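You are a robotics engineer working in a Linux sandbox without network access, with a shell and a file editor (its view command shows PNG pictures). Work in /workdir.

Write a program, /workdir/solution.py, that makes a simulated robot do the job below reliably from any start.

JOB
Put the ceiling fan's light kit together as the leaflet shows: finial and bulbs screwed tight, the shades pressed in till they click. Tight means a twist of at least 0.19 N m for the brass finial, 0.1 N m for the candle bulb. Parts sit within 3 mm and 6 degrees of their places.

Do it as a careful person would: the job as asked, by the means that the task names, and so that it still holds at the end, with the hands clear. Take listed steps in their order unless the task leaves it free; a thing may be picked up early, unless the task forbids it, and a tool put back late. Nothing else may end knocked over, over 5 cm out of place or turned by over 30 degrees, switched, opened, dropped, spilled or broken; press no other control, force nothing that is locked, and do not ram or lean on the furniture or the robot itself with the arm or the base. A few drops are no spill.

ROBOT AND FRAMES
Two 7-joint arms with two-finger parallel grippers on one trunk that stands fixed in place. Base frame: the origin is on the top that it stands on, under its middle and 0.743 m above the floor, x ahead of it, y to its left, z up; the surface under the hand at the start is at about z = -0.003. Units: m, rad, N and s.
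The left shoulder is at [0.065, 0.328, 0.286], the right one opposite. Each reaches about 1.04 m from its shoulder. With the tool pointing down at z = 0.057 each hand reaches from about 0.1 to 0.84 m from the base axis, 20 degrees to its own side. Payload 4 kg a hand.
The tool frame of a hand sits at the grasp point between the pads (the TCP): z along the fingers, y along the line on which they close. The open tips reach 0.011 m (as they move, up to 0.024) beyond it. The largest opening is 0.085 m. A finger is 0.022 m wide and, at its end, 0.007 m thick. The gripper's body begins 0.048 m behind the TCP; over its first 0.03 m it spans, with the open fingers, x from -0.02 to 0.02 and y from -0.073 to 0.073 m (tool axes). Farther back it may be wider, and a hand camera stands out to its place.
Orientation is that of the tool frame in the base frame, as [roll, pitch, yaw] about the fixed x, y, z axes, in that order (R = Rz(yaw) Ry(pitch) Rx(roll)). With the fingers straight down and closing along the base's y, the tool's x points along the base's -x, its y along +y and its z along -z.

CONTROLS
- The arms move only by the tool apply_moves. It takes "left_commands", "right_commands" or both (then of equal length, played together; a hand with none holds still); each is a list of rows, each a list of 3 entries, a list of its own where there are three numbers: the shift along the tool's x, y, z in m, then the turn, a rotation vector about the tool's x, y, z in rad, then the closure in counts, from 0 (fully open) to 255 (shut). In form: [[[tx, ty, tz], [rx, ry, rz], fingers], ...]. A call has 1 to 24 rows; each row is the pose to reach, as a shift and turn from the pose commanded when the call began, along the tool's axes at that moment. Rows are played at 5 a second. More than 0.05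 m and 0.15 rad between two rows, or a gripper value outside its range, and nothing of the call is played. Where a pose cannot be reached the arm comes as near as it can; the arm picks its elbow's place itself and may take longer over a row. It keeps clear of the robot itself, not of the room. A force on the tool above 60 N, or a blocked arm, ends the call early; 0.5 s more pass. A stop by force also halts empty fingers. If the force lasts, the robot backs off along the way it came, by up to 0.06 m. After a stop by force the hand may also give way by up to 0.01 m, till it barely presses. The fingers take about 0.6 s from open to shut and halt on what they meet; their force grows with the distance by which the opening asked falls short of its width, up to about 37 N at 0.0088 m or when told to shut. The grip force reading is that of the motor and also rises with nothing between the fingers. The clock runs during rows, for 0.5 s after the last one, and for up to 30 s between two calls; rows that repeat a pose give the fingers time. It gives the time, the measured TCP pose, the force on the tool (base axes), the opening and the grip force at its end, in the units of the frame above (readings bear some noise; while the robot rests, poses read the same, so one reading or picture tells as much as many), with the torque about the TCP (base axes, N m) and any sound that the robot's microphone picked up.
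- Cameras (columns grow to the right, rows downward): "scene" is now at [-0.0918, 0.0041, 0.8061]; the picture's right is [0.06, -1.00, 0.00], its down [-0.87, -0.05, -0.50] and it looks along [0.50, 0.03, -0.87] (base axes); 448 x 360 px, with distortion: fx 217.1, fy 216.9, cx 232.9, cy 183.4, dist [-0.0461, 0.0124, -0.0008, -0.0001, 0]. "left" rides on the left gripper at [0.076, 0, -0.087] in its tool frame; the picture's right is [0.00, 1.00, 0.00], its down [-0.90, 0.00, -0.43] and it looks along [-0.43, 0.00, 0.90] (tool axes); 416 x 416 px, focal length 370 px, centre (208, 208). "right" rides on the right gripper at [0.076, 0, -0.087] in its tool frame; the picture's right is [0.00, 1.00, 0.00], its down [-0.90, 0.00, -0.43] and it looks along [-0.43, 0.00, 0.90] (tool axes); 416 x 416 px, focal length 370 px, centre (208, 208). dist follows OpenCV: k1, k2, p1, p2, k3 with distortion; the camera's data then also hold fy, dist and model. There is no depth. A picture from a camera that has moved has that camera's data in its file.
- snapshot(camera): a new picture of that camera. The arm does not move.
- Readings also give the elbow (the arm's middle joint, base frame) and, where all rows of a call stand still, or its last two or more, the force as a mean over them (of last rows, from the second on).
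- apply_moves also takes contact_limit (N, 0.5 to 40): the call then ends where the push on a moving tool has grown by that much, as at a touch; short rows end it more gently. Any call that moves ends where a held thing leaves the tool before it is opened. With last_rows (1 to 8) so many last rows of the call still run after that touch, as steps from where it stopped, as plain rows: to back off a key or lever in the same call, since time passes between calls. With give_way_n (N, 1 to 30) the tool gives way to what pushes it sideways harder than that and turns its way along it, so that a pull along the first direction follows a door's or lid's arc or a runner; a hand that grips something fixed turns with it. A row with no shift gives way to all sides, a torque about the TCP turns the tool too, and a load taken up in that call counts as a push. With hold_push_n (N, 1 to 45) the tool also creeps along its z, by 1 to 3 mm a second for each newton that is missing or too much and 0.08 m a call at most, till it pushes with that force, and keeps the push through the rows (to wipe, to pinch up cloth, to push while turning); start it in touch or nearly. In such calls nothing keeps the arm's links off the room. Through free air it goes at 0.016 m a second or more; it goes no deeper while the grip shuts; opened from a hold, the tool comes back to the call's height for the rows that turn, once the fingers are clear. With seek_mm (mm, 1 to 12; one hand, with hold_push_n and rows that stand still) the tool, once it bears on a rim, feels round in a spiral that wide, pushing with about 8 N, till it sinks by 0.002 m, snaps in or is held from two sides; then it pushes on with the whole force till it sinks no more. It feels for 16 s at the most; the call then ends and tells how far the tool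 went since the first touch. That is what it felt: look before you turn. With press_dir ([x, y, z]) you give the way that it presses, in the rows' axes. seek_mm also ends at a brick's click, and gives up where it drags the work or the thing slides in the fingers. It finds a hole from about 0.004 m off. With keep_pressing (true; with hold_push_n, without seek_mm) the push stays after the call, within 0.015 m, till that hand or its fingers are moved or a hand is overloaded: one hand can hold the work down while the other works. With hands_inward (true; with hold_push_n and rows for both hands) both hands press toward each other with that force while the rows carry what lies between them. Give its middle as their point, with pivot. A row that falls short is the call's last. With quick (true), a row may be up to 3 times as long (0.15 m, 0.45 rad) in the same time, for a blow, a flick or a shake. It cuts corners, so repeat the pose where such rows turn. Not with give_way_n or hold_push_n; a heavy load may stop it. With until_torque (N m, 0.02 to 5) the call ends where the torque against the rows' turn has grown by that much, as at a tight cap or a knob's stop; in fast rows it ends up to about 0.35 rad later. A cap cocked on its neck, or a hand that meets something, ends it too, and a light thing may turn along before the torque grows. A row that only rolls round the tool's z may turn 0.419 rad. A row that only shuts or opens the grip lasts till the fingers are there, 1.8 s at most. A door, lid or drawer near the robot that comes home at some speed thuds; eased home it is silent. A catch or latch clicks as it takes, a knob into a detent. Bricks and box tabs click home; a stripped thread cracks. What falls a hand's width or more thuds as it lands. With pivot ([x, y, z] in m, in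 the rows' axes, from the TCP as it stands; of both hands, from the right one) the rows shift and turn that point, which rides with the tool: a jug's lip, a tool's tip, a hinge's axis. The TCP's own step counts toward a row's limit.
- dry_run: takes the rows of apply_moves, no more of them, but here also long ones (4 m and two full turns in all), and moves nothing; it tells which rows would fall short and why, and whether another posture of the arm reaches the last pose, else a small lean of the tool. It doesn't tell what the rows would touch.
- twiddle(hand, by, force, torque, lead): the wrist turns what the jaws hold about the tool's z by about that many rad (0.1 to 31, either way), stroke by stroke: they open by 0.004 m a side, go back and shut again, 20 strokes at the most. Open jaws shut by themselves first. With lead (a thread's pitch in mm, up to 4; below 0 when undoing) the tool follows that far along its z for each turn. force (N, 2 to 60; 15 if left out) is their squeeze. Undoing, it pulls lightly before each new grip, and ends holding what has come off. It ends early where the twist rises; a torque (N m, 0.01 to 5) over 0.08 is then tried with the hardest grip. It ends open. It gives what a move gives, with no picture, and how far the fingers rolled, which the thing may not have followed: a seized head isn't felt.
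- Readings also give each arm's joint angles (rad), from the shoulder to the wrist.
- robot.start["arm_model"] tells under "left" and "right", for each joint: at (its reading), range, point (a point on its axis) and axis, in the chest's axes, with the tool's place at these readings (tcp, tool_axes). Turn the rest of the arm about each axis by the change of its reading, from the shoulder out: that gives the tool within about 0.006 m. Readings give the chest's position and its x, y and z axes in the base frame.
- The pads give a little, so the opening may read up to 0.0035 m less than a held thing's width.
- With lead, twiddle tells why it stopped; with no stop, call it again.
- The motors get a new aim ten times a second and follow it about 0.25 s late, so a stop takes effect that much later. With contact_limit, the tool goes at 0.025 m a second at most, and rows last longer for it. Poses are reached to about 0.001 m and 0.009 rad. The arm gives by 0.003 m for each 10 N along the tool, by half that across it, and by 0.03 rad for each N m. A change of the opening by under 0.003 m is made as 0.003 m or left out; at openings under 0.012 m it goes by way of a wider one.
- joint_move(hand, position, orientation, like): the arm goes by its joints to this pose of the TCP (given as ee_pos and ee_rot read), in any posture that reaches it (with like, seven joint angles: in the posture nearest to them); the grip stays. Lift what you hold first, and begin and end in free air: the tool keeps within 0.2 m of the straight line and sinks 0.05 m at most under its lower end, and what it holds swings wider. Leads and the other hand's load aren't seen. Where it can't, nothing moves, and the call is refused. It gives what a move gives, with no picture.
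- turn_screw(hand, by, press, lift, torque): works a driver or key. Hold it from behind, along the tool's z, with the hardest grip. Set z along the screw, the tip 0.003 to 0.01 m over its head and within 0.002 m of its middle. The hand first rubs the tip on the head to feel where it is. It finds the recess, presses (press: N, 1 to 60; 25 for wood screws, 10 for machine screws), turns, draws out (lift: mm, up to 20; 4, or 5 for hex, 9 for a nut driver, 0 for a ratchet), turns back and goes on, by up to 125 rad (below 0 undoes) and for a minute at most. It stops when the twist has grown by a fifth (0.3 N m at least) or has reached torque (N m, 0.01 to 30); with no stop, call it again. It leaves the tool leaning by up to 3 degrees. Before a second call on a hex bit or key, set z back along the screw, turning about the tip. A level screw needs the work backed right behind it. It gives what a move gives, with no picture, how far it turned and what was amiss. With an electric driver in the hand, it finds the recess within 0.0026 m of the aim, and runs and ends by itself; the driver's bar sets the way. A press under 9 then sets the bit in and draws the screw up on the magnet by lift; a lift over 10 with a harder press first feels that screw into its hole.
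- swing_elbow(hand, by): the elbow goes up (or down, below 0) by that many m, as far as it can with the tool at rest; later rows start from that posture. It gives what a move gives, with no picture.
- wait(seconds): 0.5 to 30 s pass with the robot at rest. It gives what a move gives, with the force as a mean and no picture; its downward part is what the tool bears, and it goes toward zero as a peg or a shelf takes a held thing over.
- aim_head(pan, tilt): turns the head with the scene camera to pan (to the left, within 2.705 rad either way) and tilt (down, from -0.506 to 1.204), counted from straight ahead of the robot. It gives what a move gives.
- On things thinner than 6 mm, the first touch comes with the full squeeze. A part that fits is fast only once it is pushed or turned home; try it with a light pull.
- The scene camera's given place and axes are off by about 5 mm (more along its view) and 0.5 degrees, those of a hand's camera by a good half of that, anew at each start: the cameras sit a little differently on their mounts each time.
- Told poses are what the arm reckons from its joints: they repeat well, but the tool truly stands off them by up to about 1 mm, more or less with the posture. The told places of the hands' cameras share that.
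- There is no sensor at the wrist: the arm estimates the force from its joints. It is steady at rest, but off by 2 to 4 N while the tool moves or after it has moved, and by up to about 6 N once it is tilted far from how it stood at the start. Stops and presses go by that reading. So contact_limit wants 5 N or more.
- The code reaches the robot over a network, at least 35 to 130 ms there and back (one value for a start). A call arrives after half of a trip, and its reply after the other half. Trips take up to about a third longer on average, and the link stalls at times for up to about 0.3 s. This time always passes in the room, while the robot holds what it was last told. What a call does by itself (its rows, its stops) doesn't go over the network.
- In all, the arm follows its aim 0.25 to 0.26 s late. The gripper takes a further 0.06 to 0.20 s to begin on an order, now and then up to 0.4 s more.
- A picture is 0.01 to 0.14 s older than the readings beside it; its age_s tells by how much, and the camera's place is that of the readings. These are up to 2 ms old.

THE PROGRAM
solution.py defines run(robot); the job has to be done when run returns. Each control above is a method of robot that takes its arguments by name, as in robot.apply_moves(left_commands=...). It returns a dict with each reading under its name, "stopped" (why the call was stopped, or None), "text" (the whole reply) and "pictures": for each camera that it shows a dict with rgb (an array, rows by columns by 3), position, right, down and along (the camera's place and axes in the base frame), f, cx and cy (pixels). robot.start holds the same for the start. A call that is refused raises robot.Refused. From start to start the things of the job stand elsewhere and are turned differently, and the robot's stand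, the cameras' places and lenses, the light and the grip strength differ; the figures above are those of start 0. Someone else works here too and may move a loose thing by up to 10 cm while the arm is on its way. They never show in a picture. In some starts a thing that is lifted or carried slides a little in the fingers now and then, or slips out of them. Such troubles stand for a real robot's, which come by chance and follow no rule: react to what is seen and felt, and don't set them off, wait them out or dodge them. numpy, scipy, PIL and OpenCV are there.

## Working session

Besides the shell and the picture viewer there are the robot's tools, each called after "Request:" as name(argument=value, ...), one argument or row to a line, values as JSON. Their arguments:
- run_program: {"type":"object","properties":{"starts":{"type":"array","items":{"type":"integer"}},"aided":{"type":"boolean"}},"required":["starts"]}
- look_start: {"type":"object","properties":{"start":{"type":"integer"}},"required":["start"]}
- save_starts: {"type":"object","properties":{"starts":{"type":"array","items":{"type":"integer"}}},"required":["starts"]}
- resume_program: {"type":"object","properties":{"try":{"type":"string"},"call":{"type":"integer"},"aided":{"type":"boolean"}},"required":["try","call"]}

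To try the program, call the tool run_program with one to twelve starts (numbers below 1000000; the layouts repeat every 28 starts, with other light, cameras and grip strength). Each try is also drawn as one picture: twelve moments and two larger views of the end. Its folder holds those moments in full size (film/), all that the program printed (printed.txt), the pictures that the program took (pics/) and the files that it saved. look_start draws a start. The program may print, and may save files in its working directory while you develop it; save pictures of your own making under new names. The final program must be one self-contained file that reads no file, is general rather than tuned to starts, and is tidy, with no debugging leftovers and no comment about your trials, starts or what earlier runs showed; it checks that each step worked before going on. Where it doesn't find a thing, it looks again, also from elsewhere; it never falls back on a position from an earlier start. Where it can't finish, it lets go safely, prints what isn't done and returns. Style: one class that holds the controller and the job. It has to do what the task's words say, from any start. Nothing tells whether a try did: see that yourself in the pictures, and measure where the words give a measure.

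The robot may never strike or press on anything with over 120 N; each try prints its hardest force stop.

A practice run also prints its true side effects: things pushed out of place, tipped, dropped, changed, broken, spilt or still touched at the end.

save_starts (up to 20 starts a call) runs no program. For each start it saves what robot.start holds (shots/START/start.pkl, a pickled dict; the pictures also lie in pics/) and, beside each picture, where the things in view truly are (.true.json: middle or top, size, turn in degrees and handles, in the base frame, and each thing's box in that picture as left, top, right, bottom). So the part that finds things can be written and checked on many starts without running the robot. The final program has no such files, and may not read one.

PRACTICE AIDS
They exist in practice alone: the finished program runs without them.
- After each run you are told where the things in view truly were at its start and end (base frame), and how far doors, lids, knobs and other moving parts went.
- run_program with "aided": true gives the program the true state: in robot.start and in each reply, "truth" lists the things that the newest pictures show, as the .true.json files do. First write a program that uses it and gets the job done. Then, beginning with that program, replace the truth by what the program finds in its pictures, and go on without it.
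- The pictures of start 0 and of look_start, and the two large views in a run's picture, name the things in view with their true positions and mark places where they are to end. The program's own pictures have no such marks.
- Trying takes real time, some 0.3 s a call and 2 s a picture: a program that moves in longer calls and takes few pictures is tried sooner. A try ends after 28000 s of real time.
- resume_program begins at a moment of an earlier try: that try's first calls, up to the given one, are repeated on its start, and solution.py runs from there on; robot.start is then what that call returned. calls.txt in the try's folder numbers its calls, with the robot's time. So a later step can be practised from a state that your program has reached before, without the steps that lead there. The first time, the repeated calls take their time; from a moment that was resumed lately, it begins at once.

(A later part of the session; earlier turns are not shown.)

```bash
cd /workdir && cat src/d_find.py
```

```text
    def refit(self, thing, views, others, twists=(), shifts=(), spread=None, least=SEEN):
        """Fits a thing from where it is taken to be, and from there turned or shifted; keeps the best."""
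        middle, half = self.middle(thing), self.height(thing.kind) / 2
        trials = [self.thing(thing.kind, thing.p + shift, thing.R) for shift in (0, *shifts)]
        trials += [self.thing(thing.kind, middle - half * R[:, 2], R) for R in (turn(t) @ thing.R for t in twists)]
        others = [t for t in others if t is not thing]
        for trial in trials:
            self.fit([(trial, spread or SPREAD[thing.kind])], views, others,
                     6 if thing.kind in SECTION else 10, calibrate=self.fitter is None)
            trial.score = self.match(trial, views, others)
        best = max(trials, key=lambda t: t.score)
        if best.score > least:
            vars(thing).update(vars(best))
        return best.score > least

    # ------------------------------------------------------------------ finding things

    def ridges(self, view):
        """For twelve directions, how clear an edge across that direction lies near each pixel."""
        if view.ridges is None:
            dx, dy = (cv2.Sobel(view.image, cv2.CV_32F, *order, scale=0.125) for order in ((1, 0), (0, 1)))
            slope = np.array([np.linalg.norm(dx * np.cos(a) + dy * np.sin(a), axis=2) for a in around(24)[:12]])
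            clear = np.maximum(slope - 1.5 * np.roll(slope, 6, 0) - 0.005, 0).astype(np.float32)
            view.ridges = np.array([cv2.GaussianBlur(cv2.dilate(c / (c + 0.04), None), (0, 0), 1) for c in clear])
        return view.ridges

    def rests(self, kind):
        """The ways a thing may rest: the height of its middle over the table, and its axes."""
        half = self.height(kind) / 2
        if kind not in SECTION:
            alike = kind == 'fitter' and all(index is None for _, index in self.mounted)
            return [(half, spins(120)[:30 if alike else 120])]
        rests = [(half + 0.005, [np.eye(3)])]
        for rise, slope in {'finial': [(0.016, 0)], 'shade': [(0.039, 0.2)],
                            'bulb': [(0.02, 0), (0.024, 0.45), (0.024, -0.45)]}.get(kind, []):
            rests.append((rise, [frame(level(a) + slope * UP, UP) for a in around(30)]))
        return rests

    def coloured_like(self, kind, view, middles):
        """Whether the view shows that kind's colour round these places; each vain try makes it less strict."""
        spread, blues, lights = COLOUR[kind]
        pixels = self.project(view, middles[:, None] + spread * level(around(7)))
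        rgb = self.sample(view.rgb, pixels)
        blue = np.percentile(rgb[..., 2] / (rgb.max(2) + 1), 85 if kind == 'leaflet' else 50, 1)
        light = np.percentile(rgb.max(2), 25 if kind == 'board' else 50, 1)
        amiss = np.abs(blue - np.clip(blue, *blues)) + np.abs(light - np.clip(light, *lights)) / 255
        return self.inside(view, pixels).all(1) & (amiss <= 0.05 * min(self.tries, 3))

    def guesses(self, kind, view, centre, span):
        """Poses near the centre in which a thing's outline meets the view's edges, best first."""
        step = 0.003 if kind in SECTION else 0.006
        tile = np.stack(np.meshgrid(*[np.arange(-20, 20) * step] * 2, [0]), -1).reshape(-1, 3)
        count = int(np.ceil(span / (20 * step)))
        corners = (np.arange(count) - (count - 1) / 2) * 40 * step
        ridges, eye, found = self.ridges(view), self.eye(view)[0], []
        for x, y, (rise, turns) in itertools.product(corners, corners, self.rests(kind)):
            middle = np.array([centre[0] + x, centre[1] + y, self.table + rise])
            shifts = tile[self.coloured_like(kind, view, middle + tile)]
            for R in turns if len(shifts) else []:
                if kind == 'leaflet' and R[:, 1] @ (self.fitter.p - middle) < 0:
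                    continue
                thing = self.thing(kind, middle - R[:, 2] * self.height(kind) / 2, R)
                points, tangents = self.outline(thing, eye, 0.008 if kind in ('fitter', 'board', 'shade') else 0.003)
                keep = np.flatnonzero(~self.hidden(points, eye, [thing], NO_BALLS))
                keep = keep[::max(1, len(keep) // (80 if kind in ('fitter', 'board') else 32))]
                along = self.project(view, points[keep] + 1e-4 * tangents[keep]) - self.project(view, points[keep])
                way = np.round(np.arctan2(-along[:, 0], along[:, 1]) / np.pi * 12).astype(int) % 12
                pixels = self.project(view, points[keep] + shifts[:, None])
                seen = self.inside(view, pixels)
                pixels = ((pixels + 0.5) * seen[..., None]).astype(int)
                scores = np.mean(ridges[way, pixels[..., 1], pixels[..., 0]] * seen, 1)
                while scores.max() > 0.25:
                    best = shifts[scores.argmax()]
                    found.append((scores.max(), self.thing(kind, thing.p + best, R)))
                    scores[np.linalg.norm(shifts - best, axis=1) < 8 * step] = 0
        return [thing for _, thing in sorted(found, key=lambda pair: -pair[0])]

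    def overlap(self, one, two):
        """Whether two things would have to share their room."""
        def core(thing):
            return np.reshape([np.r_[p + share * section[:, 1].max() * R[:, 2], 0.003]
                               for section, p, R in self.solids(thing) for share in (0.4, 0.55, 0.7)], (-1, 4))
        if one.kind == two.kind and np.linalg.norm(self.middle(one) - self.middle(two)) < 0.025:
            return True
        return any((self.gaps(core(a), [b]) < 0).any() for a, b in ((one, two), (two, one))
                   if a.kind != 'fitter' and (a.kind, b.kind) != ('board', 'bulb'))

    def in_sight(self, thing, view, others):
        marks = self.marks(thing)
        hidden = self.hidden(marks, view.at, [t for t in others if t is not thing], view.balls)
        return np.mean(self.inside(view, self.project(view, marks)) & ~hidden) > 0.55

    def find(self, kind, views, centre, span, known):
        """The things of a kind that the views show near the centre, besides the known ones."""
        tried, fitted = [], []
        for guess in itertools.chain(*itertools.zip_longest(*[self.guesses(kind, v, centre, span) for v in views])):
            if guess is None or len(fitted) >= 16:
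                continue
            heading = guess.R[:, 2 if kind in SECTION else 0]
            if any(np.linalg.norm(self.middle(guess) - p) < 0.015 and heading @ z > 0.5 for p, z in tried):
                continue
            tried.append((self.middle(guess), heading))
            if not any(self.overlap(guess, other) for other in known):
                self.refit(guess, views, known)
                fitted.append(guess)
        found = []
        for thing in sorted(fitted, key=lambda t: -t.score):
            if thing.score > SEEN and not any(self.overlap(thing, other) for other in known + found):
                shown = [self.coloured_like(kind, view, self.middle(thing)[None])[0] for view in views
                         if kind == 'leaflet' or self.in_sight(thing, view, known)]
                if shown and np.mean(shown) >= 0.5:
                    found.append(thing)
        return found

    # ------------------------------------------------------------------ looking

    def look(self, hands, marks, distance, slope, views=(), but=None):
        """A new view of the marks from about that distance and slope, and from a side not seen yet."""
        target = marks.mean(0)
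        slopes = np.repeat([0.3, 0.55, 0.8, 1.05, 1.3], 20)
        ways = np.cos(slopes)[:, None] * level(np.tile(around(20), 5)) + np.outer(np.sin(slopes), UP)
        worth = self.random.normal(0, 0.2, len(ways)) - 14 * (slopes - slope) ** 2
        for view in views:
            alike = ways @ unit(view.at - target)
            worth -= 6 * alike ** 2 + 20 * alike ** 12
        way, roll, farther = (grid.ravel() for grid in np.meshgrid(range(len(ways)), range(6), [1, 1.25, 1.6]))
        R = np.array([frame(-w, UP) for w in ways])[way] @ spins(12)[2 * roll + 1] @ CAMERA_AXES.T
        p = target + distance * farther[:, None] * ways[way] - R @ CAMERA_AT
        offers = []
        for hand in hands:
            balls = self.standing_balls(OTHER[hand])
            hidden = np.array([self.hidden(marks, target + distance * w, self.things(but), balls).mean() for w in ways])
            q, merit = self.stances(hand, [p], R, OPEN, alone=False, overlap=0.005 - ROOM)
            offers.append((hand, q, merit + (worth - 12 * hidden)[way] - 6 * (farther - 1)))
        hand, q, merit = max(offers, key=lambda offer: offer[2].max())
        self.travel(hand, q, merit)
        self.grip(hand, OPEN)
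        return self.snap(hand)

    def look_twice(self, hands, marks, distance, slope, but=None):
        first = self.look(hands, marks, distance, slope, but=but)
        return [first, self.look([first.hand], marks, distance, slope, [first], but)]

    def free_hands(self):
        return [hand for hand in HANDS if not self.held[hand]]

    def lacking(self, kind):
        """How many things of a kind are not accounted for."""
        known = [t.kind for t in self.loose + list(self.held.values()) if t] + [k for k, _ in self.mounted]
        return len(SEATS.get(kind, [None])) - known.count(kind)

    def review(self, views, centre, span):
        """Brings the list of loose things up to date with what the views show."""
        for thing in list(self.loose):
            if all(self.in_sight(thing, view, self.things()) for view in views):
                if not self.refit(thing, views, self.things()):
                    self.forget(thing)
        for kind in ('board', 'cover', 'shade', 'bulb', 'finial'):
            if self.lacking(kind):
                self.loose += self.find(kind, views, centre, span, self.things())[:self.lacking(kind)]

    def forget(self, thing):
        self.loose = [t for t in self.loose if t is not thing]
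        self.hints.append(thing.p)

    def search(self, kinds, spots):
        """Looks over the table, spot by spot, till all things of these kinds are found."""
        for spot in spots:
            if not any(self.lacking(kind) for kind in kinds):
                return
            centre = np.r_[spot[:2], self.table]
            views = self.look_twice(self.free_hands(), centre + 0.12 * level(around(8)), 0.47, 1.35)
            self.review(views, centre, 0.24)
            self.park(views[0].hand)

    def find_one(self, kind, views, centre, span):
        for thing in self.find(kind, views, centre, span, self.fixed):
            return thing
        raise RuntimeError(f'the {kind} is not to be seen')

    def get_ready(self):
        """Finds the fitter, the leaflet and the parts, and trues both cameras on the fitter."""
        for hand in HANDS:
            p, R = self.pose(hand)
            self.move(hand, np.r_[p[:2], max(p[2], ALOFT + 0.09)], R)
        for hand in sorted(HANDS, key=lambda each: -abs(self.pose(each)[0][1])):
            self.park(hand)
        self.fitter, self.leaflet, self.floor, views = None, None, ALOFT, []
        for hand in HANDS:
            views += [self.look([hand], self.random.normal(spot, 0.05, (8, 3)), 0.78, slope)
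                      for spot, slope in (((0.5, 0.05, 0), 1.25), ((0.5, -0.15, 0.1), 1.05))]
            self.park(hand)
        self.fitter = self.find_one('fitter', views[::2], (0.5, 0.05), 0.24)
        self.fit([(self.fitter, [0.01, 0.01, 0.006, 0, 0, 0.1])], views, self.fixed, 10, calibrate=True)
        self.leaflet = self.find_one('leaflet', views, self.fitter.p, 0.36)
        self.floor = 0.09
        for hand in HANDS:
            for distance, slope in ((0.33, 0.6), (0.24, 1.3), (0.27, 0.7)):
                views.append(self.look([hand], self.marks(self.fitter), distance, slope,
                                       [view for view in views[4:] if view.hand == hand], self.fitter))
            self.park(hand)
        self.fit([(self.fitter, [0.01, 0.01, 0.01, 0, 0, 0.1])], views, self.fixed, 10, calibrate=True)
        if self.match(self.fitter, views, self.fixed) < SEEN:
            raise RuntimeError('the views of the fitter do not agree')
        self.table = self.floor = self.fitter.p[2]
        self.search(['board', *SEATS], SEARCH_SPOTS)
```

```bash
cd /workdir && sed -n 1,330p src/e_job.py
```

```text
    # ------------------------------------------------------------------ fetching a part

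    def span(self, grip, slack=0.011):
        """The opening with which the fingers pass a part."""
        return min(grip.width * self.scale + slack, OPEN)

    def grasps(self, part, grip):
        """Ways to take a part where it lies: TCPs, tool axes, their worth, and how each holds it."""
        lean, side, spin = (grid.ravel() for grid in np.meshgrid(np.radians(grip.leans), [0, np.pi], around(48)))
        spun = part.R @ turn(np.outer(spin, UP))
        R = spun @ turn([0, grip.flare, 0]) @ turn(np.outer(lean, [1, 0, 0])) @ turn(np.outer(side, UP)) @ DOWN_AXES
        sound = (R[:, 2, 2] < -0.3) & (np.abs(R[:, 2, 1]) < (1 if grip.out else 0.5))
        lean, side, spun, R = lean[sound], side[sound], spun[sound], R[sound]
        across, depth = np.tile(PAD_SPOTS.T, len(grip.ups))
        up = np.repeat(grip.ups, len(PAD_SPOTS))
        touch = np.array([grip.out + 0 * up, 0 * up, up]) * self.scale
        spots = np.array([across, 0 * up, tip_reach(grip.width * self.scale) - depth])
        p = part.p + np.swapaxes(spun @ touch - R @ spots, 1, 2)
        local = hand_balls(self.span(grip, grip.slack))
        points = p[:, :, None] + np.einsum('nij,bj->nbi', R, local[:, :3])[:, None]
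        balls = np.concatenate([points, np.broadcast_to(local[:, 3:], points.shape[:-1] + (1,))], -1)
        r, h = SECTION[part.kind].T * self.scale
        lowest = np.min(part.p[2] + h * part.R[2, 2] - r * np.hypot(*part.R[:2, 2]))
        ground = np.clip(lowest, self.table + 0.001, self.table + 0.006)
        gap = np.min([self.gaps(balls, self.things(part)) - 0.0015, self.gaps(balls, [part]) + 0.002,
                      balls[..., 2] - balls[..., 3] - ground], axis=(0, 3))
        worth = 1000 * (np.minimum(depth, 0.009 - 0.7 * np.abs(across)) + 0.15 * depth - 0.3 * np.abs(up - up[0])
                        + 4 * np.minimum(gap, 0) + 1.6 * np.minimum(gap, 0.003) + 0.15 * np.minimum(gap, 0.01))
        best = np.arange(len(R)), worth.argmax(1)
        worth = worth[best] - 2 * np.minimum(lean, np.pi / 2) ** 2 - 4 * R[:, 2, 2]
        for place, way in self.foiled:
            worth -= 10 * np.exp(-20 * np.sum((R[..., 2] - way) ** 2, 1)) * (np.linalg.norm(part.p - place) < 0.03)
        return p[best], R, worth, list(zip(lean, side))

    def seatings(self, hand, held):
        """Rates the ways to lower a held part into a free seat: postures, merits, seats and tool axes."""
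        rise = RISE[held.kind]
        seats = [index for index in SEATS[held.kind] if (held.kind, index) not in self.mounted for _ in range(24)]
        R = np.tile(spins(24) @ held.R.T, (len(seats) // 24, 1, 1))
        feet = np.array([self.seat(index) for index in seats])
        stops = [feet + height * self.scale * UP - R @ held.p for height in (CARRY, rise.top + 0.015, rise.dropped)]
        stops.append(stops[-1] - 0.05 * R[..., 2])
        q, merit = self.stances(hand, stops, R, self.span(held.grip), overlap=0.004)
        remote = np.linalg.norm(feet - self.arms['right'].base, axis=1)
        return q, merit + 10 * (remote - remote.max()), seats, R

    def plans(self, part):
        """Good ways to take a part, best first; one from which it can't go straight to a seat counts far less."""
        plans = []
        for grip in GRIPS[part.kind]:
            p, R, worth, holds = self.grasps(part, grip)
            for hand in HANDS if holds else []:
                stops = [p - BACK * R[..., 2], p, p + BACK * UP]
                q, merit = self.stances(hand, stops, R, self.span(grip, grip.slack), overlap=0.006)
                for i in {holds[i]: i for i in np.argsort(merit + worth)}.values():
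                    plans.append(Record(worth=merit[i] + worth[i] + self.random.normal(0, 0.1 + self.tries / 4),
                                        part=part, hand=hand, q=q[i], held=self.as_held(part, p[i], R[i], grip)))
        good = []
        for plan in sorted(plans, key=lambda each: -each.worth):
            if plan.worth > max([each.worth - 2 for each in good] + [-100]):
                onward = self.seatings(plan.hand, plan.held)[1].max()
                plan.worth, plan.direct = plan.worth + max(onward, -14), np.isfinite(onward)
                good.append(plan)
        return sorted(good, key=lambda each: -each.worth)

    def choose(self, kind):
        """The part of that kind which is easiest to get."""
        if all(t.kind != kind for t in self.loose):
            self.search([kind], self.hints[:-3:-1] + list(SEARCH_SPOTS + self.random.normal(0, 0.02, 2)))
        parts = [part for part in self.loose if part.kind == kind]
        if not parts:
            raise RuntimeError(f'no {kind} is to be seen')
        plans = [plan for part in parts for plan in self.plans(part)] if len(parts) > 1 else []
        return max(plans, key=lambda each: each.worth).part if plans else parts[0]

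    def fetch(self, part):
        """Looks at a part closely and takes it up, unless it has gone."""
        hands = [plan.hand for plan in self.plans(part)[:1]] or HANDS
        self.park(OTHER[hands[0]])
        views = self.look_twice(hands, self.marks(part), 0.18 + self.height(part.kind) / 2, 0.9, part)
        self.review(views, part.p, 0.12)
        if all(t is not part for t in self.loose):
            return
        self.refit(part, views, self.things(), np.outer([0.4, -0.4, np.pi], unit(np.cross(part.R[:, 2], UP))))
        plans = self.plans(part)
        if not plans:
            self.forget(part)
            raise RuntimeError(f'no hand can get at the {part.kind}')
        hand, grip = plans[0].hand, plans[0].held.grip
        plans = [plan for plan in plans if plan.hand == hand and plan.held.grip is grip]
        self.park(OTHER[hand])
        self.grip(hand, self.span(grip, grip.slack))
        held = plans[self.travel(hand, np.array([plan.q for plan in plans]), [plan.worth for plan in plans])].held
        view = self.snap(hand)
        there = self.refit(part, views + [view], self.things()) and self.match(part, [view], self.things()) > FAINT
        self.forget(part)
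        if not there:
            return
        R = part.R @ held.R.T
        p = part.p - R @ held.p
        self.reach_round(hand, part, p, R)
        self.grip(hand, 0)
        self.held[hand] = self.as_held(part, *self.pose(hand), grip)
        self.check_grip(hand)
        self.move(hand, self.pose(hand)[0] + 0.06 * UP, R, step=0.012)

    def reach_round(self, hand, part, p, R):
        """Slides the open fingers round a part; where one meets a neighbour, tries a little to the side."""
        asides = np.outer([-0.002, 0.002], R[:, 1])
        pads = hand_balls(self.opening(hand))[:PADS]
        room = [self.gaps(np.column_stack([p + aside + pads[:, :3] @ R.T, pads[:, 3]]), self.things()).min()
                for aside in asides]
        for aside in [0, *asides[np.argsort(room)[::-1]]]:
            self.move(hand, p + aside - 0.045 * R[:, 2], R)
            self.move(hand, p + aside, R, step=0.005, contact_limit=TOUCH)
            if (p - self.pose(hand)[0]) @ R[:, 2] < 0.0035:
                return
        self.foiled.append((part.p, R[:, 2]))
        raise RuntimeError(f'the fingers did not get round the {part.kind}')

    def secure_bulb(self):
        """Bulbs may roll a little once the board is touched: one that might roll off it is taken up first."""
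        risks = []
        for board, bulb in itertools.permutations(self.loose, 2):
            if (board.kind, bulb.kind) == ('board', 'bulb') and abs(bulb.R[2, 2]) < 0.5:
                belly = bulb.p + bulb.R[:, 2] * GRIPS['bulb'][0].ups[0] * self.scale
                for way in np.outer([1, -1], unit(np.cross(bulb.R[:, 2], UP))):
                    steps = np.arange(-0.003, ROLL, 0.001)
                    track = (belly + np.outer(steps, way) - board.p) @ board.R / self.scale
                    off = (np.abs(track) > FACE['board'][2])[:, :2].any(1)
                    if off[-1] and not off[0]:
                        risks.append((steps[off.argmax()] + ROLL / 2 * way[0], bulb))
        if risks:
            self.fetch(min(risks, key=lambda risk: risk[0])[1])
        self.settled = not risks or any(self.held.values())

    def put_down(self, hand):
        """Lays what a hand holds on a clear spot, if it can so that a better grip is to be had."""
        held = self.held[hand]
        held.R = frame(held.R[:, 2], np.array([0.0, 1, 0]))
        self.park(OTHER[hand])
        spots = np.array([(x, y, self.table) for x in np.arange(0.15, 0.8, 0.03) for y in np.arange(-0.15, 0.25, 0.03)])
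        spots = spots[np.abs(np.linalg.norm(spots - self.arms[hand].base, axis=1) - 0.55) < 0.22]
        room = self.gaps(np.column_stack([spots + 0.02 * UP, np.full(len(spots), 0.08)]), self.things())
        room -= 0.03 * np.linalg.norm(spots - self.pose(hand)[0], axis=1)
        spots = spots[np.argsort(-room + self.random.normal(0, 0.004, len(room)))[:6]]
        lays = [self.thing(held.kind, spot + rise * UP - R[:, 2] * self.height(held.kind) / 2, R)
                for spot in spots for rise, turns in self.rests(held.kind)[held.kind == 'bulb':2] for R in turns[::2]]
        R = np.vstack([lay.R @ spins(12) @ held.R.T for lay in lays])
        p = np.repeat([lay.p for lay in lays], 12, 0) - R @ held.p
        q, merit = self.stances(hand, [p + 0.06 * UP, p], R, self.span(held.grip))
        merit -= 10 * np.abs(R[:, 2, 1])
        for i in np.argsort(-merit.reshape(-1, 12).max(1))[:16]:
            if any(plan.direct for plan in self.plans(lays[i])[:1]):
                merit[12 * i:12 * i + 12] += 20
                break
        i = self.travel(hand, q, merit)
        self.move(hand, p[i] + 0.02 * UP, R[i])
        self.move(hand, p[i] - 0.015 * UP, R[i], step=0.003, contact_limit=TOUCH)
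        self.loose.append(self.load(hand))
        self.let_go(hand, self.span(held.grip))

    def let_go(self, hand, width):
        """Opens a hand and draws it back; from a pinched wall it goes along that wall."""
        held, self.held[hand] = self.held[hand], None
        way = unit(held.R[:, 2] * [1, 0, 1]) if held and held.grip.out else -UP
        self.grip(hand, width)
        p, R = self.pose(hand)
        self.move(hand, p + BACK * R @ way, R, step=0.015)

    # ------------------------------------------------------------------ setting a part in

    def check_fitter(self, views, others=()):
        before = self.fitter.p = np.r_[self.fitter.p[:2], self.table]
        there = self.refit(self.fitter, views, self.things() + list(others), least=FAINT)
        if not there or np.linalg.norm(self.fitter.p - before) > 0.01:
            raise RuntimeError('the fitter is not where it was')

    def measure_load(self, hand, views):
        """Finds anew how a part sits in the fingers, together with the fitter under it."""
        part, R = self.load(hand), self.pose(hand)[1]
        part.R = frame(part.R[:, 2], R[:, 1])
        spread = [0.0015, 0.004, 0.004, 0.1, 0.05 if part.kind in ('bulb', 'shade') else 0.01, 0]
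        self.check_fitter(views, [part])
        for pivots, slides in (([0.25, -0.25], np.outer([0.006, -0.006], UP)),
                               ([0.5, -0.5, 0.8, -0.8], 0.01 * level(around(8)) @ R[:, [0, 2, 1]].T)):
            if self.refit(part, views, self.things(), np.outer(pivots, R[:, 1]), slides, spread):
                self.fit([(part, np.array(spread) / 3), (self.fitter, SPREAD['fitter'])], views, self.things(), 3)
                self.held[hand] = self.as_held(part, *self.pose(hand), self.held[hand].grip)
                return part
        raise RuntimeError(f'the {part.kind} is not to be made out in the hand')

    def carry(self, hand, point, **limits):
        """Takes the lower end of the held part straight to a point, with the part upright."""
        R = righting(self.load(hand).R[:, 2]) @ self.pose(hand)[1]
        return self.move(hand, point - R @ self.held[hand].p, R, **limits)

    def has_dropped(self, part, index):
        rise = RISE[part.kind]
        off = part.p - self.seat(index, (rise.rim + rise.dropped) / 2)
        return off[2] < 0 and np.hypot(*off[:2]) < 0.004

    def set_in(self, hand):
        """Lowers the held part into a seat while the other hand watches, and lets go once it is in."""
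        kind, grip, watcher = self.held[hand].kind, self.held[hand].grip, OTHER[hand]
        rise = RISE[kind]
        q, merit, seats, _ = self.seatings(hand, self.held[hand])
        if not np.isfinite(merit.max()):
            return self.put_down(hand)
        index, self.clicked = seats[self.travel(hand, q, merit)], False
        balls, down = self.standing_balls(hand, self.held[hand]), (rise.dropped - CARRY) * self.scale * UP
        shifts = [*np.linspace(0, down, 4), down - BACK * self.pose(hand)[1][:, 2]]
        self.claimed[hand] = np.vstack([balls + np.r_[shift, 0.01] for shift in shifts])
        self.check_fitter([self.look([watcher], self.marks(self.fitter), 0.38, 0.7, but=self.fitter)])
        for attempt in range(3):
            self.carry(hand, self.seat(index, rise.top + 0.016))
            views = self.look_twice([watcher], self.marks(self.load(hand))[:10], 0.17 + self.height(kind) / 2, 0.5)
            self.measure_load(hand, views + [self.snap(hand)])
            for shift in [0 * UP, *0.0014 * attempt * level(around(6) + attempt)][:7 if attempt else 1]:
                self.carry(hand, self.seat(index, rise.top + 0.008) + shift)
                self.carry(hand, self.seat(index, rise.top + 0.004) + shift)
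                if kind == 'shade':
                    self.carry(hand, self.seat(index, rise.rim + 0.008) + shift, step=0.005, contact_limit=TOUCH)
                self.carry(hand, self.seat(index, rise.dropped - 0.002) + shift, step=0.003, contact_limit=TOUCH)
                if self.has_dropped(self.load(hand), index) and self.seen_dropped(self.load(hand), index, watcher):
                    self.let_go(hand, self.span(grip))
                    self.mounted[kind, index] = rise.dropped
                    if not self.seen_dropped(self.seated(kind, index), index, watcher):
                        raise RuntimeError(f'the {kind} did not stay in its seat')
                    self.claimed[hand] = NO_BALLS
                    return None
                self.carry(hand, np.r_[self.load(hand).p[:2], self.seat(index, rise.top + 0.008)[2]], step=0.01)
        raise RuntimeError(f'the {kind} does not go in')

    def gauge(self, part, index, views):
        """Fits the fitter and a part that stands in one of its seats; tells whether the part is there."""
        known = dict(self.mounted)
        self.mounted.pop((part.kind, index), None)
        try:
            self.check_fitter(views, [part])
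            trials = [self.thing(part.kind, self.seat(index, height), part.R)
                      for height in sorted(set(vars(RISE[part.kind]).values()))]
            for trial in trials:
                self.fit([(trial, [0.001, 0.001, 0.003, 0.03, 0.03, 0])], views, self.things(), 4)
                trial.score = self.match(trial, views, self.things())
        finally:
            self.mounted = known
        vars(part).update(vars(max(trials, key=lambda t: t.score - 12 * min(abs(t.p[2] - part.p[2]), 0.006))))
        return part.score > FAINT

    def seen_dropped(self, part, index, watcher):
        return self.gauge(part, index, [self.snap(watcher)]) and self.has_dropped(part, index)

    # ------------------------------------------------------------------ making a part fast

    def overhead(self, hand, p, width, rolls):
        """For each angle of the last joint, the posture over p with the tool straight down, and a merit."""
        q, merit = self.stances(hand, [p + BACK * UP, p], spins(8) @ DOWN_AXES, width, overlap=0.01)
        merit[np.abs(q[:, 4]) > 1] = -np.inf
        q = np.tile(q[merit.argmax()], (len(rolls), 1))
        q[:, 6] = np.array(rolls) * self.arms[hand].axes[6, 2]
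        return q, merit.max()

    def holds(self, hand, index):
        """Rates the ways to hold the fitter by a cup but the given one: postures, merits, cups and grips."""
        cups, bearing, lean, side = (grid.ravel() for grid in np.meshgrid(
            [k for k in range(4) if k != index], np.linspace(-1.4, 1.4, 11), np.radians([30, 45, 60, 72]), [0, np.pi]))
        R = (self.fitter.R @ turn(np.outer((cups + 1) * np.pi / 2 + bearing, UP)) @ turn(np.outer(lean, [1, 0, 0]))
             @ turn(np.outer(side, UP)) @ DOWN_AXES)
        p = np.array([self.seat(k, 0.047) for k in cups]) - 0.01 * R[..., 2]
        width = 2 * self.radius('cup') + 0.012
        q, merit = self.stances(hand, [p - BACK * R[..., 2], p], R, width, overlap=-0.003)
        able = np.flatnonzero(np.isfinite(merit))
        for i, balls in zip(able, self.arm_balls(hand, q[able], width) if len(able) else []):
            gap = apart(np.vstack([balls, balls + np.r_[BACK * R[i, :, 2], 0]]), self.claimed[OTHER[hand]]).min()
            merit[i] += 100 * min(gap - 0.05, 0) if gap > 0.015 else -np.inf
        return Record(q=q, merit=merit - np.abs(bearing), p=(p - self.fitter.p) @ self.fitter.R,
                      R=self.fitter.R.T @ R, width=width)

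    def hold_fitter(self, index, p, width):
        """Has one hand hold the fitter so that the other can turn freely at p; tells which that is."""
        offers = []
        for hand in HANDS:
            q, merit = self.overhead(hand, p, width, np.linspace(-STROKE / 2, STROKE / 2, 13))
            balls = self.arm_balls(hand, q, width)[:, PADS:].reshape(-1, 4)
            self.claimed[hand] = np.vstack([balls, balls - np.r_[BACK * UP, 0]])
            holds = self.holds(OTHER[hand], index)
            offers.append((merit + holds.merit.max(), hand, q[0], holds))
        merit, hand, q, holds = max(offers, key=lambda offer: offer[0])
        helper = OTHER[hand]
        self.claimed = {hand: NO_BALLS, helper: NO_BALLS}
        if not np.isfinite(merit):
            raise RuntimeError('there is no room for both hands at the fitter')
        self.park(hand)
        self.grip(helper, holds.width)
        i = self.travel(helper, holds.q, holds.merit)
        self.check_fitter([self.snap(helper)])
        cup, R = self.fitter.p + self.fitter.R @ holds.p[i], self.fitter.R @ holds.R[i]
        self.move(helper, cup - 0.03 * R[:, 2], R)
        self.move(helper, cup, R, step=0.005, contact_limit=TOUCH)
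        self.grip(helper, 0)
        if abs(self.opening(helper) - 2 * self.radius('cup')) > 0.005:
            raise RuntimeError('the fitter is not between the fingers')
        self.grip(hand, width)
        self.travel(hand, q[None])
        return hand

    def roll(self, hand, axes, angle, p, sink=0.0, step=0.41, first=1, **limits):
        """Rolls the tool on the upright line through p, to that angle from the given axes."""
        here, R = self.pose(hand)
        twist = angle - rotation_vector(axes.T @ R)[2]
        count = int(np.ceil(abs(twist) / step + 1e-6))
        shares = np.r_[np.zeros(first), np.arange(1, count + 1) / count][:24, None]
        stopped = self.play(hand, (p - here - shares * sink * UP) @ R, shares * twist * UP, **limits)
        if not stopped and shares[-1, 0] < 1:
            sunk = shares[-1, 0] * sink
            return self.roll(hand, axes, angle, p - sunk * UP, sink - sunk, step, **limits)
        return stopped

    def screw(self, kind, index):
        """Turns a part down its thread, stroke by stroke, till it is tight."""
        rise, grip = RISE[kind], GRIPS[kind][0]
        width, above = self.span(grip, 0.0135), grip.ups[0] + (tip_reach(grip.width) - 0.009) / self.scale
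        hand = self.hold_fitter(index, self.seat(index, rise.dropped + above), width)
        self.check_fitter([self.snap(hand)])
        R = frame(-UP, self.pose(hand)[1][:, 0])
        axes, height, lead = R @ turn(STROKE / 2 * UP), self.mounted[kind, index], THREAD[kind] * STROKE / (2 * np.pi)
        self.move(hand, self.seat(index, height + above + 0.03), R)
        if self.move(hand, self.seat(index, height + above), R, step=0.005, contact_limit=TOUCH):
```

```bash
cd /workdir && sed -n 330,460p src/e_job.py
```

```text
        if self.move(hand, self.seat(index, height + above), R, step=0.005, contact_limit=TOUCH):
            raise RuntimeError(f'the fingers did not get round the {kind}')
        stops = 0
        for _ in range(int((rise.dropped - rise.home) / lead) + 7):
            sink = min(lead, height - rise.home)
            self.closure[hand] = 255
            stopped = self.roll(hand, axes, STROKE / 2, self.seat(index, height + above), sink, first=3,
                                step=0.3 if height - rise.home > 1.7 * lead else 0.14, until_torque=TIGHT)
            stops = stops + 1 if stopped else 0
            if stops == 2:
                break
            height -= sink
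            self.grip(hand, width)
            self.roll(hand, axes, -STROKE / 2, self.seat(index, height + above))
        self.let_go(hand, width)
        self.let_go(OTHER[hand], 2 * self.radius('cup') + 0.012)
        self.park(hand)
        self.mounted[kind, index] = height
        part = self.seated(kind, index)
        views = self.look_twice([OTHER[hand]], self.marks(part), 0.22, 0.4)
        if not self.gauge(part, index, views) or part.p[2] > self.seat(index, rise.home + 0.003)[2] or stops < 2:
            raise RuntimeError(f'the {kind} is not tight')

    def press(self, kind, index):
        """Reaches into a shade, either side of its bulb, and bears on the rim with the knuckles till it clicks."""
        width = 2 * (SHADE_MOUTH * self.scale - KNUCKLE[0])
        rim = RISE[kind].dropped + (self.height(kind) + tip_reach(width)) / self.scale
        outward = unit(self.seat(index) - self.fitter.p)
        axes = spins(24) @ DOWN_AXES
        stops = [self.seat(index, rim) + height * UP for height in (BACK, -KNUCKLE[1] / 2)]
        offers = [(hand, *self.stances(hand, stops, axes, width, overlap=0.005)) for hand in HANDS]
        hand, q, merit = max(offers, key=lambda offer: offer[2].max())
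        self.park(OTHER[hand])
        R = axes[self.travel(hand, q, merit + 3 * axes[..., 0] @ outward)]
        self.grip(hand, width)
        self.check_fitter([self.snap(hand)])
        p = self.seat(index, rim)
        self.move(hand, p + 0.02 * UP, R)
        idle, pushed = self.now[hand + '_ft_force'][2], np.zeros(3)
        self.move(hand, p - KNUCKLE[1] * UP, R, step=0.005, contact_limit=2 * TOUCH)
        while not self.clicked and self.now[hand + '_ft_force'][2] - idle < HARDEST and pushed[2] < 0.045:
            step = np.r_[(p - self.pose(hand)[0])[:2], -0.003] @ R
            self.play(hand, [step / 2, step], np.zeros((2, 3)))
            pushed += step
        self.play(hand, np.linspace(0, -pushed, 5), np.zeros((5, 3)))
        self.move(hand, p + BACK * UP, R, step=0.012)
        if not self.clicked:
            raise RuntimeError('the shade did not click')

    # ------------------------------------------------------------------ the job

    def withdraw(self):
        """Takes both hands clear of the work; a carried part stays in its hand."""
        self.claimed = {hand: NO_BALLS for hand in HANDS}
        for hand in HANDS:
            p, R = self.pose(hand)
            if self.held[hand]:
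                self.move(hand, p + max(self.table + CARRY - self.load(hand).p[2], 0) * UP, R, step=0.015)
            elif self.gaps(self.standing_balls(hand)[:PADS], self.things()).min() < 0.015 or p[2] < 0.12:
                self.let_go(hand, min(self.opening(hand) + 0.01 * (self.closure[hand] == 255), OPEN))
        for hand in sorted(HANDS, key=lambda each: -self.pose(each)[0][2]):
            self.park(hand)

    def next_step(self):
        """Does what the leaflet asks for next."""
        kind = self.undone()[0]
        waiting = [index for index in SEATS[kind] if (kind, index) in self.mounted.keys() - self.done]
        if not self.settled and self.tries < 3 and not self.mounted:
            self.secure_bulb()
        elif waiting:
            if kind in THREAD:
                self.screw(kind, waiting[0])
            elif kind == 'shade' and not self.clicked:
                self.press(kind, waiting[0])
            self.mounted[kind, waiting[0]] = RISE[kind].home
            self.done.add((kind, waiting[0]))
        elif not any(self.held.values()):
            self.fetch(self.choose(kind))
        for hand in HANDS:
            if self.held[hand] and self.held[hand].kind == kind:
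                self.set_in(hand)
            elif self.held[hand]:
                self.put_down(hand)

    def undone(self):
        return [kind for kind in SEATS for index in SEATS[kind] if (kind, index) not in self.done]

    def take_stock(self):
        """After a setback, sees where the fitter is and whether the part last set in is still there."""
        self.withdraw()
        views = self.look_twice(self.free_hands(), self.marks(self.fitter), 0.45, 1.2, self.fitter)
        if not self.refit(self.fitter, views, self.fixed):
            self.fitter = self.find_one('fitter', views, self.fitter.p, 0.12)
        self.park(views[0].hand)
        for kind, index in self.mounted.keys() - self.done:
            part = self.seated(kind, index)
            views = self.look_twice(self.free_hands(), self.marks(part), 0.24, 0.6)
            self.park(views[0].hand)
            if not self.gauge(part, index, views) or not self.has_dropped(part, index):
                del self.mounted[kind, index]
                self.hints.append(part.p)

    def assemble(self):
        ready, upset = False, False
        while self.undone() and self.tries < 16:
            left = len(self.undone())
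            try:
                if not ready:
                    self.get_ready()
                elif upset:
                    self.take_stock()
                ready, upset = True, False
                self.next_step()
            except (RuntimeError, self.robot.Refused) as setback:
                print(f'Setback: {setback}.')
                upset = True
            self.tries = self.tries + 1 if len(self.undone()) == left else 0
        try:
            self.withdraw()
            for hand in HANDS:
                if self.held[hand]:
                    self.put_down(hand)
                    self.park(hand)
        except (RuntimeError, self.robot.Refused) as setback:
            print(f'The hands could not be taken clear: {setback}.')
        print('Not done: ' + ', '.join(self.undone()) + '.' if self.undone() else 'The light kit is put together.')


def run(robot):
    LightKit(robot).assemble()
```

```bash
cd /workdir && cat src/b_arm.py
```

```text
    # ------------------------------------------------------------------ readings and moves

    def call(self, control, **arguments):
        self.now = getattr(self.robot, control)(**arguments)
        self.clicked |= any(word in str(self.now.get('heard')) for word in ('snap', 'click'))
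        return self.now['stopped']

    def pose(self, hand):
        return np.array(self.now[hand + '_ee_pos']), Rotation.from_euler('xyz', self.now[hand + '_ee_rot']).as_matrix()

    def joints(self, hand):
        return np.array(self.now[hand + '_joint angles'])

    def opening(self, hand):
        return self.now[hand + '_gripper_width']

    def play(self, hand, shifts, twists, **limits):
        rows = [[shift.tolist(), twist.tolist(), self.closure[hand]] for shift, twist in zip(shifts, twists)]
        return self.call('apply_moves', **{hand + '_commands': rows}, **limits)

    def grip(self, hand, width):
        closure = int(np.clip(round(255 * (1 - width / OPEN)), 0, 255))
        if closure != self.closure[hand]:
            self.closure[hand] = closure
            self.play(hand, np.zeros((2, 3)), np.zeros((2, 3)))

    def move(self, hand, p, R, step=0.03, **limits):
        """Takes the tool straight to a pose; with limits, tells whether they stopped it."""
        here, axes = self.pose(hand)
        shift, twist = axes.T @ (p - here), rotation_vector(axes.T @ R)
        count = int(np.clip(np.ceil(max(np.linalg.norm(shift) / step, np.linalg.norm(twist) / 0.12)), 1, 24))
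        shares = np.arange(1, count + 1)[:, None] / count
        stopped = self.play(hand, shares * shift, shares * twist, **limits)
        self.check_grip(hand)
        if stopped and not limits:
            raise RuntimeError(f'the {hand} arm was stopped: {stopped}')
        return stopped

    def check_grip(self, hand):
        part = self.held[hand]
        width = part.grip.width * self.scale if part else 0
        if part and not max(width - 0.007, 0.0015) < self.opening(hand) < width + 0.007:
            self.held[hand] = None
            self.hints.append(self.pose(hand)[0])
            raise RuntimeError(f'the {part.kind} is not between the fingers')

    # ------------------------------------------------------------------ the arms' geometry

    def stretched_arm(self, hand):
        """An arm's joint axes and links with all its joints at zero, when it points straight up."""
        model = {key: np.array(value) for key, value in self.now['arm_model'][hand].items()}
        R, axes, links = np.eye(3), [], []
        for at, axis, link in zip(model['at'], model['axis'], np.diff(np.vstack([model['point'], model['tcp']]), axis=0)):
            R = R @ turn(-at * axis)
            axes.append(np.round(R @ axis))
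            links.append(R @ link)
        return Record(base=model['point'][0] + self.now['chest position'], axes=np.array(axes),
                      links=np.array(links), tool=R @ model['tool_axes'].T, ranges=model['range'])

    def links(self, hand, q):
        """For each posture, the places of the joints and the TCP, and the tool's axes."""
        arm = self.arms[hand]
        R, points = np.eye(3), [np.tile(arm.base, (len(q), 1))]
        for angles, axis, link in zip(q.T, arm.axes, arm.links):
            R = R @ turn(np.outer(angles, axis))
            points.append(points[-1] + R @ link)
        return np.stack(points, 1), R @ arm.tool

    def postures(self, hand, p, R):
        """For each pose, the two postures with the elbow up: the wrist bent one way and the other."""
        arm = self.arms[hand]
        neck, upper, fore, wrist = np.add.reduceat(arm.links[:, 2], [0, 1, 3, 5])
        x, y, z = (p - wrist * R[..., 2] - arm.base - neck * UP).T
        elbow = np.arccos(np.clip((x * x + y * y + z * z - upper ** 2 - fore ** 2) / (2 * upper * fore), -1, 1))
        swing = np.arctan2(y, x)
        lean = np.arctan2(np.hypot(x, y), z) - np.arctan2(fore * np.sin(elbow), upper + fore * np.cos(elbow))
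        rest = turn(np.outer(-lean - elbow, [0, 1, 0])) @ turn(np.outer(-swing, UP)) @ R @ arm.tool.T
        return arm.axes.sum(1) * np.array([
            np.column_stack([swing, lean, 0 * x, elbow, np.arctan2(way * rest[:, 1, 2], way * rest[:, 0, 2]),
                             way * np.arccos(np.clip(rest[:, 2, 2], -1, 1)),
                             np.arctan2(way * rest[:, 2, 1], -way * rest[:, 2, 0])]) for way in (1, -1)])

    def leeway(self, hand, q):
        """How far each posture keeps from the joints' ends and from a stretched elbow."""
        low, high = self.arms[hand].ranges.T
        return np.minimum(np.minimum(q - low, high - q).min(-1), q[..., 3] - 0.25)

    def arm_balls(self, hand, q, width, load=None):
        """For each posture, balls that stand for the hand, what it holds and the arm."""
        joints, R = self.links(hand, q)
        local = hand_balls(width)
        for section, p, axes in self.solids(load) if load else []:
            skin = (section[:, :1, None] * level(around(6)) + section[:, 1:, None] * UP).reshape(-1, 3)
            local = np.vstack([local, np.column_stack([p + skin @ axes.T, np.full(len(skin), 0.004)])])
        points, radii = [joints[:, 7:] + np.einsum('nij,bj->nbi', R, local[:, :3])], [local[:, 3]]
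        for first, last, shares, sizes in ((1, 3, (0.42, 0.6, 0.8, 1), (0.06, 0.055, 0.07, 0.08)),
                                           (3, 5, (0.25, 0.5, 0.75, 1), (0.065, 0.05, 0.05, 0.065)),
                                           (5, 7, (0.17, 0.33), (0.055, 0.045))):
            points.append(joints[:, [first]] + np.array(shares)[:, None] * (joints[:, [last]] - joints[:, [first]]))
            radii.append(sizes)
        return np.dstack([np.hstack(points), np.tile(np.concatenate(radii), (len(q), 1))])

    def standing_balls(self, hand, load=None):
        return self.arm_balls(hand, self.joints(hand)[None], self.opening(hand), load)[0]

    def clearance(self, hand, q, width, load=None, alone=False):
        """For each posture, how far each ball keeps from the room, the things and, unless alone, the other arm."""
        balls, joints = self.arm_balls(hand, q, width, load), self.links(hand, q)[0]
        ground = np.interp(balls[..., 1], [-0.36, -0.28, 0.55, 0.7], [ALOFT, self.floor, self.floor, ALOFT])
        gap = np.minimum(self.gaps(balls, self.things()), balls[..., 2] - balls[..., 3] - ground)
        upper_arm = np.linspace(joints[:, 1], joints[:, 3], 6, axis=1)
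        gap[:, -1] = np.minimum(gap[:, -1], np.linalg.norm(upper_arm - joints[:, 7:], axis=2).min(1) - 0.135)
        if not alone:
            other = np.vstack([self.standing_balls(OTHER[hand], self.held[OTHER[hand]]), self.claimed[OTHER[hand]]])
            gap = np.minimum(gap, apart(balls, other) - 0.01)
        return gap

    def stances(self, hand, stops, R, width, alone=True, overlap=0.0):
        """Rates tool axes with which the hand is to pass straight through some stops.

        Gives for each the posture at its first stop, and its merit: 0 at best, and minus
        infinity where it can't be done. The pads may seem to overlap things by that much.
        """
        q = np.array([self.postures(hand, np.broadcast_to(p, (len(R), 3)), R) for p in stops])
        leeway = self.leeway(hand, q).min(0)
        able = (leeway > 0.12) & (np.ptp(q, axis=0).max(-1) < 1.2)
        merit = np.full(able.shape, -np.inf)
        if able.any():
            gap = np.min([self.clearance(hand, at[able], width, alone=alone) for at in q], 0)
            clear = (gap[:, :PADS].min(1) > -overlap) & (gap[:, PADS:].min(1) > 0.001)
            merit[able] = np.where(clear, 100 * (gap[:, PADS + 7:].min(1) - ROOM), -np.inf)
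        merit -= 5 * np.maximum(0.5 - leeway, 0) + 10 * np.maximum(0.4 - np.abs(q[..., 5]).min(0), 0)
        merit -= 0.5 * np.linalg.norm((q[0] - self.joints(hand)) * JOINT_WEIGHTS, axis=-1)
        behind_mast = -np.sign(self.arms[hand].base[1]) * self.arms[hand].axes[0, 2] * q[0, ..., 0] > 1.75
        merit -= 20 * behind_mast
        return q[0][merit.argmax(0), np.arange(len(R))], merit.max(0)

    # ------------------------------------------------------------------ ways through the air

    def route(self, hand, goal, room):
        """Postures through which the arm gets to the goal with that much room to spare, if any."""
        def gaps(q):
            return np.minimum(self.clearance(hand, q, self.opening(hand), self.held[hand]).min(1), room)

        def passable(one, two):
            count = 3 + int(np.abs((nodes[one] - nodes[two]) * JOINT_WEIGHTS).sum() / 0.04)
            gap = gaps(np.linspace(nodes[one], nodes[two], count))
            return gap.min() > min(gap[0], gap[-1]) - 0.004

        ends = np.array([self.joints(hand), goal])
        joints, R = self.links(hand, ends)
        vias = [self.postures(hand, joints[:, 7] + lift * UP - back * R[..., 2], R).reshape(-1, 7)
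                for lift, back in ((0.05, 0), (0.12, 0), (0.22, 0), (0.03, 0.07), (0.1, 0.1))]
        vias.append(np.linspace(*ends, 150) + self.random.normal(size=(150, 7)) * [0.4, 0.35, 0, 0.35, 0.5, 0.5, 0.7])
        vias.append(ends * [1, 0, 0, 0, 0, 0, 1] + TUCKED * self.arms[hand].axes.sum(1))
        vias = np.vstack(vias + self.trail[hand][-12:])
        vias = vias[(self.leeway(hand, vias) > 0.1) & (self.links(hand, vias)[0][:, 7, 2] < CEILING)]
        nodes = np.vstack([ends, vias[gaps(vias) > room - 0.004]])
        costs, passed = cdist(nodes * JOINT_WEIGHTS, nodes * JOINT_WEIGHTS) + 0.2, set()
        for _ in range(600):
            lengths, onward = dijkstra(costs, indices=1, return_predecessors=True)
            if np.isinf(lengths[0]):
                break
            path = [0]
            while path[-1] != 1 and ((path[-1], onward[path[-1]]) in passed or passable(path[-1], onward[path[-1]])):
                passed.add((path[-1], onward[path[-1]]))
                path.append(onward[path[-1]])
            if path[-1] == 1:
                return list(nodes[path[1:]])
            costs[path[-1], onward[path[-1]]] = costs[onward[path[-1]], path[-1]] = np.inf
        return []

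    def swing(self, hand, goal, halvings=3):
        """Moves the joints evenly to a posture, in legs on which the tool goes nearly straight.

        Tells whether the robot would go that way.
        """
        q = np.linspace(self.joints(hand), goal, 9)
        joints, R = self.links(hand, q)
        tcp = joints[:, 7]
        sinks = min(tcp[0, 2], tcp[-1, 2]) - tcp[:, 2].min()
        strays = np.linalg.norm(tcp - np.linspace(tcp[0], tcp[-1], 9), axis=1).max()
        if not halvings or sinks < 0.035 and strays < 0.15:
            with contextlib.suppress(self.robot.Refused):
                stopped = self.call('joint_move', hand=hand, position=tcp[-1].tolist(), like=goal.tolist(),
                                    orientation=Rotation.from_matrix(R[-1]).as_euler('xyz').tolist())
                self.check_grip(hand)
                if stopped:
                    raise RuntimeError(f'the {hand} arm was stopped: {stopped}')
                return True
        return halvings > 0 and self.swing(hand, q[4], halvings - 1) and self.swing(hand, goal, halvings - 1)

    def travel(self, hand, goals, merits=(0.0,)):
        """Goes to the best of the postures to which there is a way, and tells which that is."""
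        for room in np.linspace(ROOM, ROOM / 2, 6) if np.isfinite(merits).any() else []:
            choice = int(np.argmax(merits))
            way = self.route(hand, goals[choice], room)
            self.trail[hand] += way
            if way and all(self.swing(hand, posture) for posture in way):
                return choice
            merits = merits - 8 * np.exp(-4 * np.sum(((goals - goals[choice]) * JOINT_WEIGHTS) ** 2, 1))
        raise RuntimeError(f'there is no clear way for the {hand} arm')

    def park(self, hand):
        """Takes an arm up and out to its own side."""
        arm = self.arms[hand]
        rest = np.array([0.55 * np.sign(arm.base[1]), -0.1, 0, 1.5, 0, 1.6, 0]) * arm.axes.sum(1)
        rest[6] = np.clip(self.joints(hand)[6], -2, 2)
        self.claimed[hand] = NO_BALLS
        if np.abs(self.joints(hand) - rest).max() > 0.2:
            self.travel(hand, rest[None])
```

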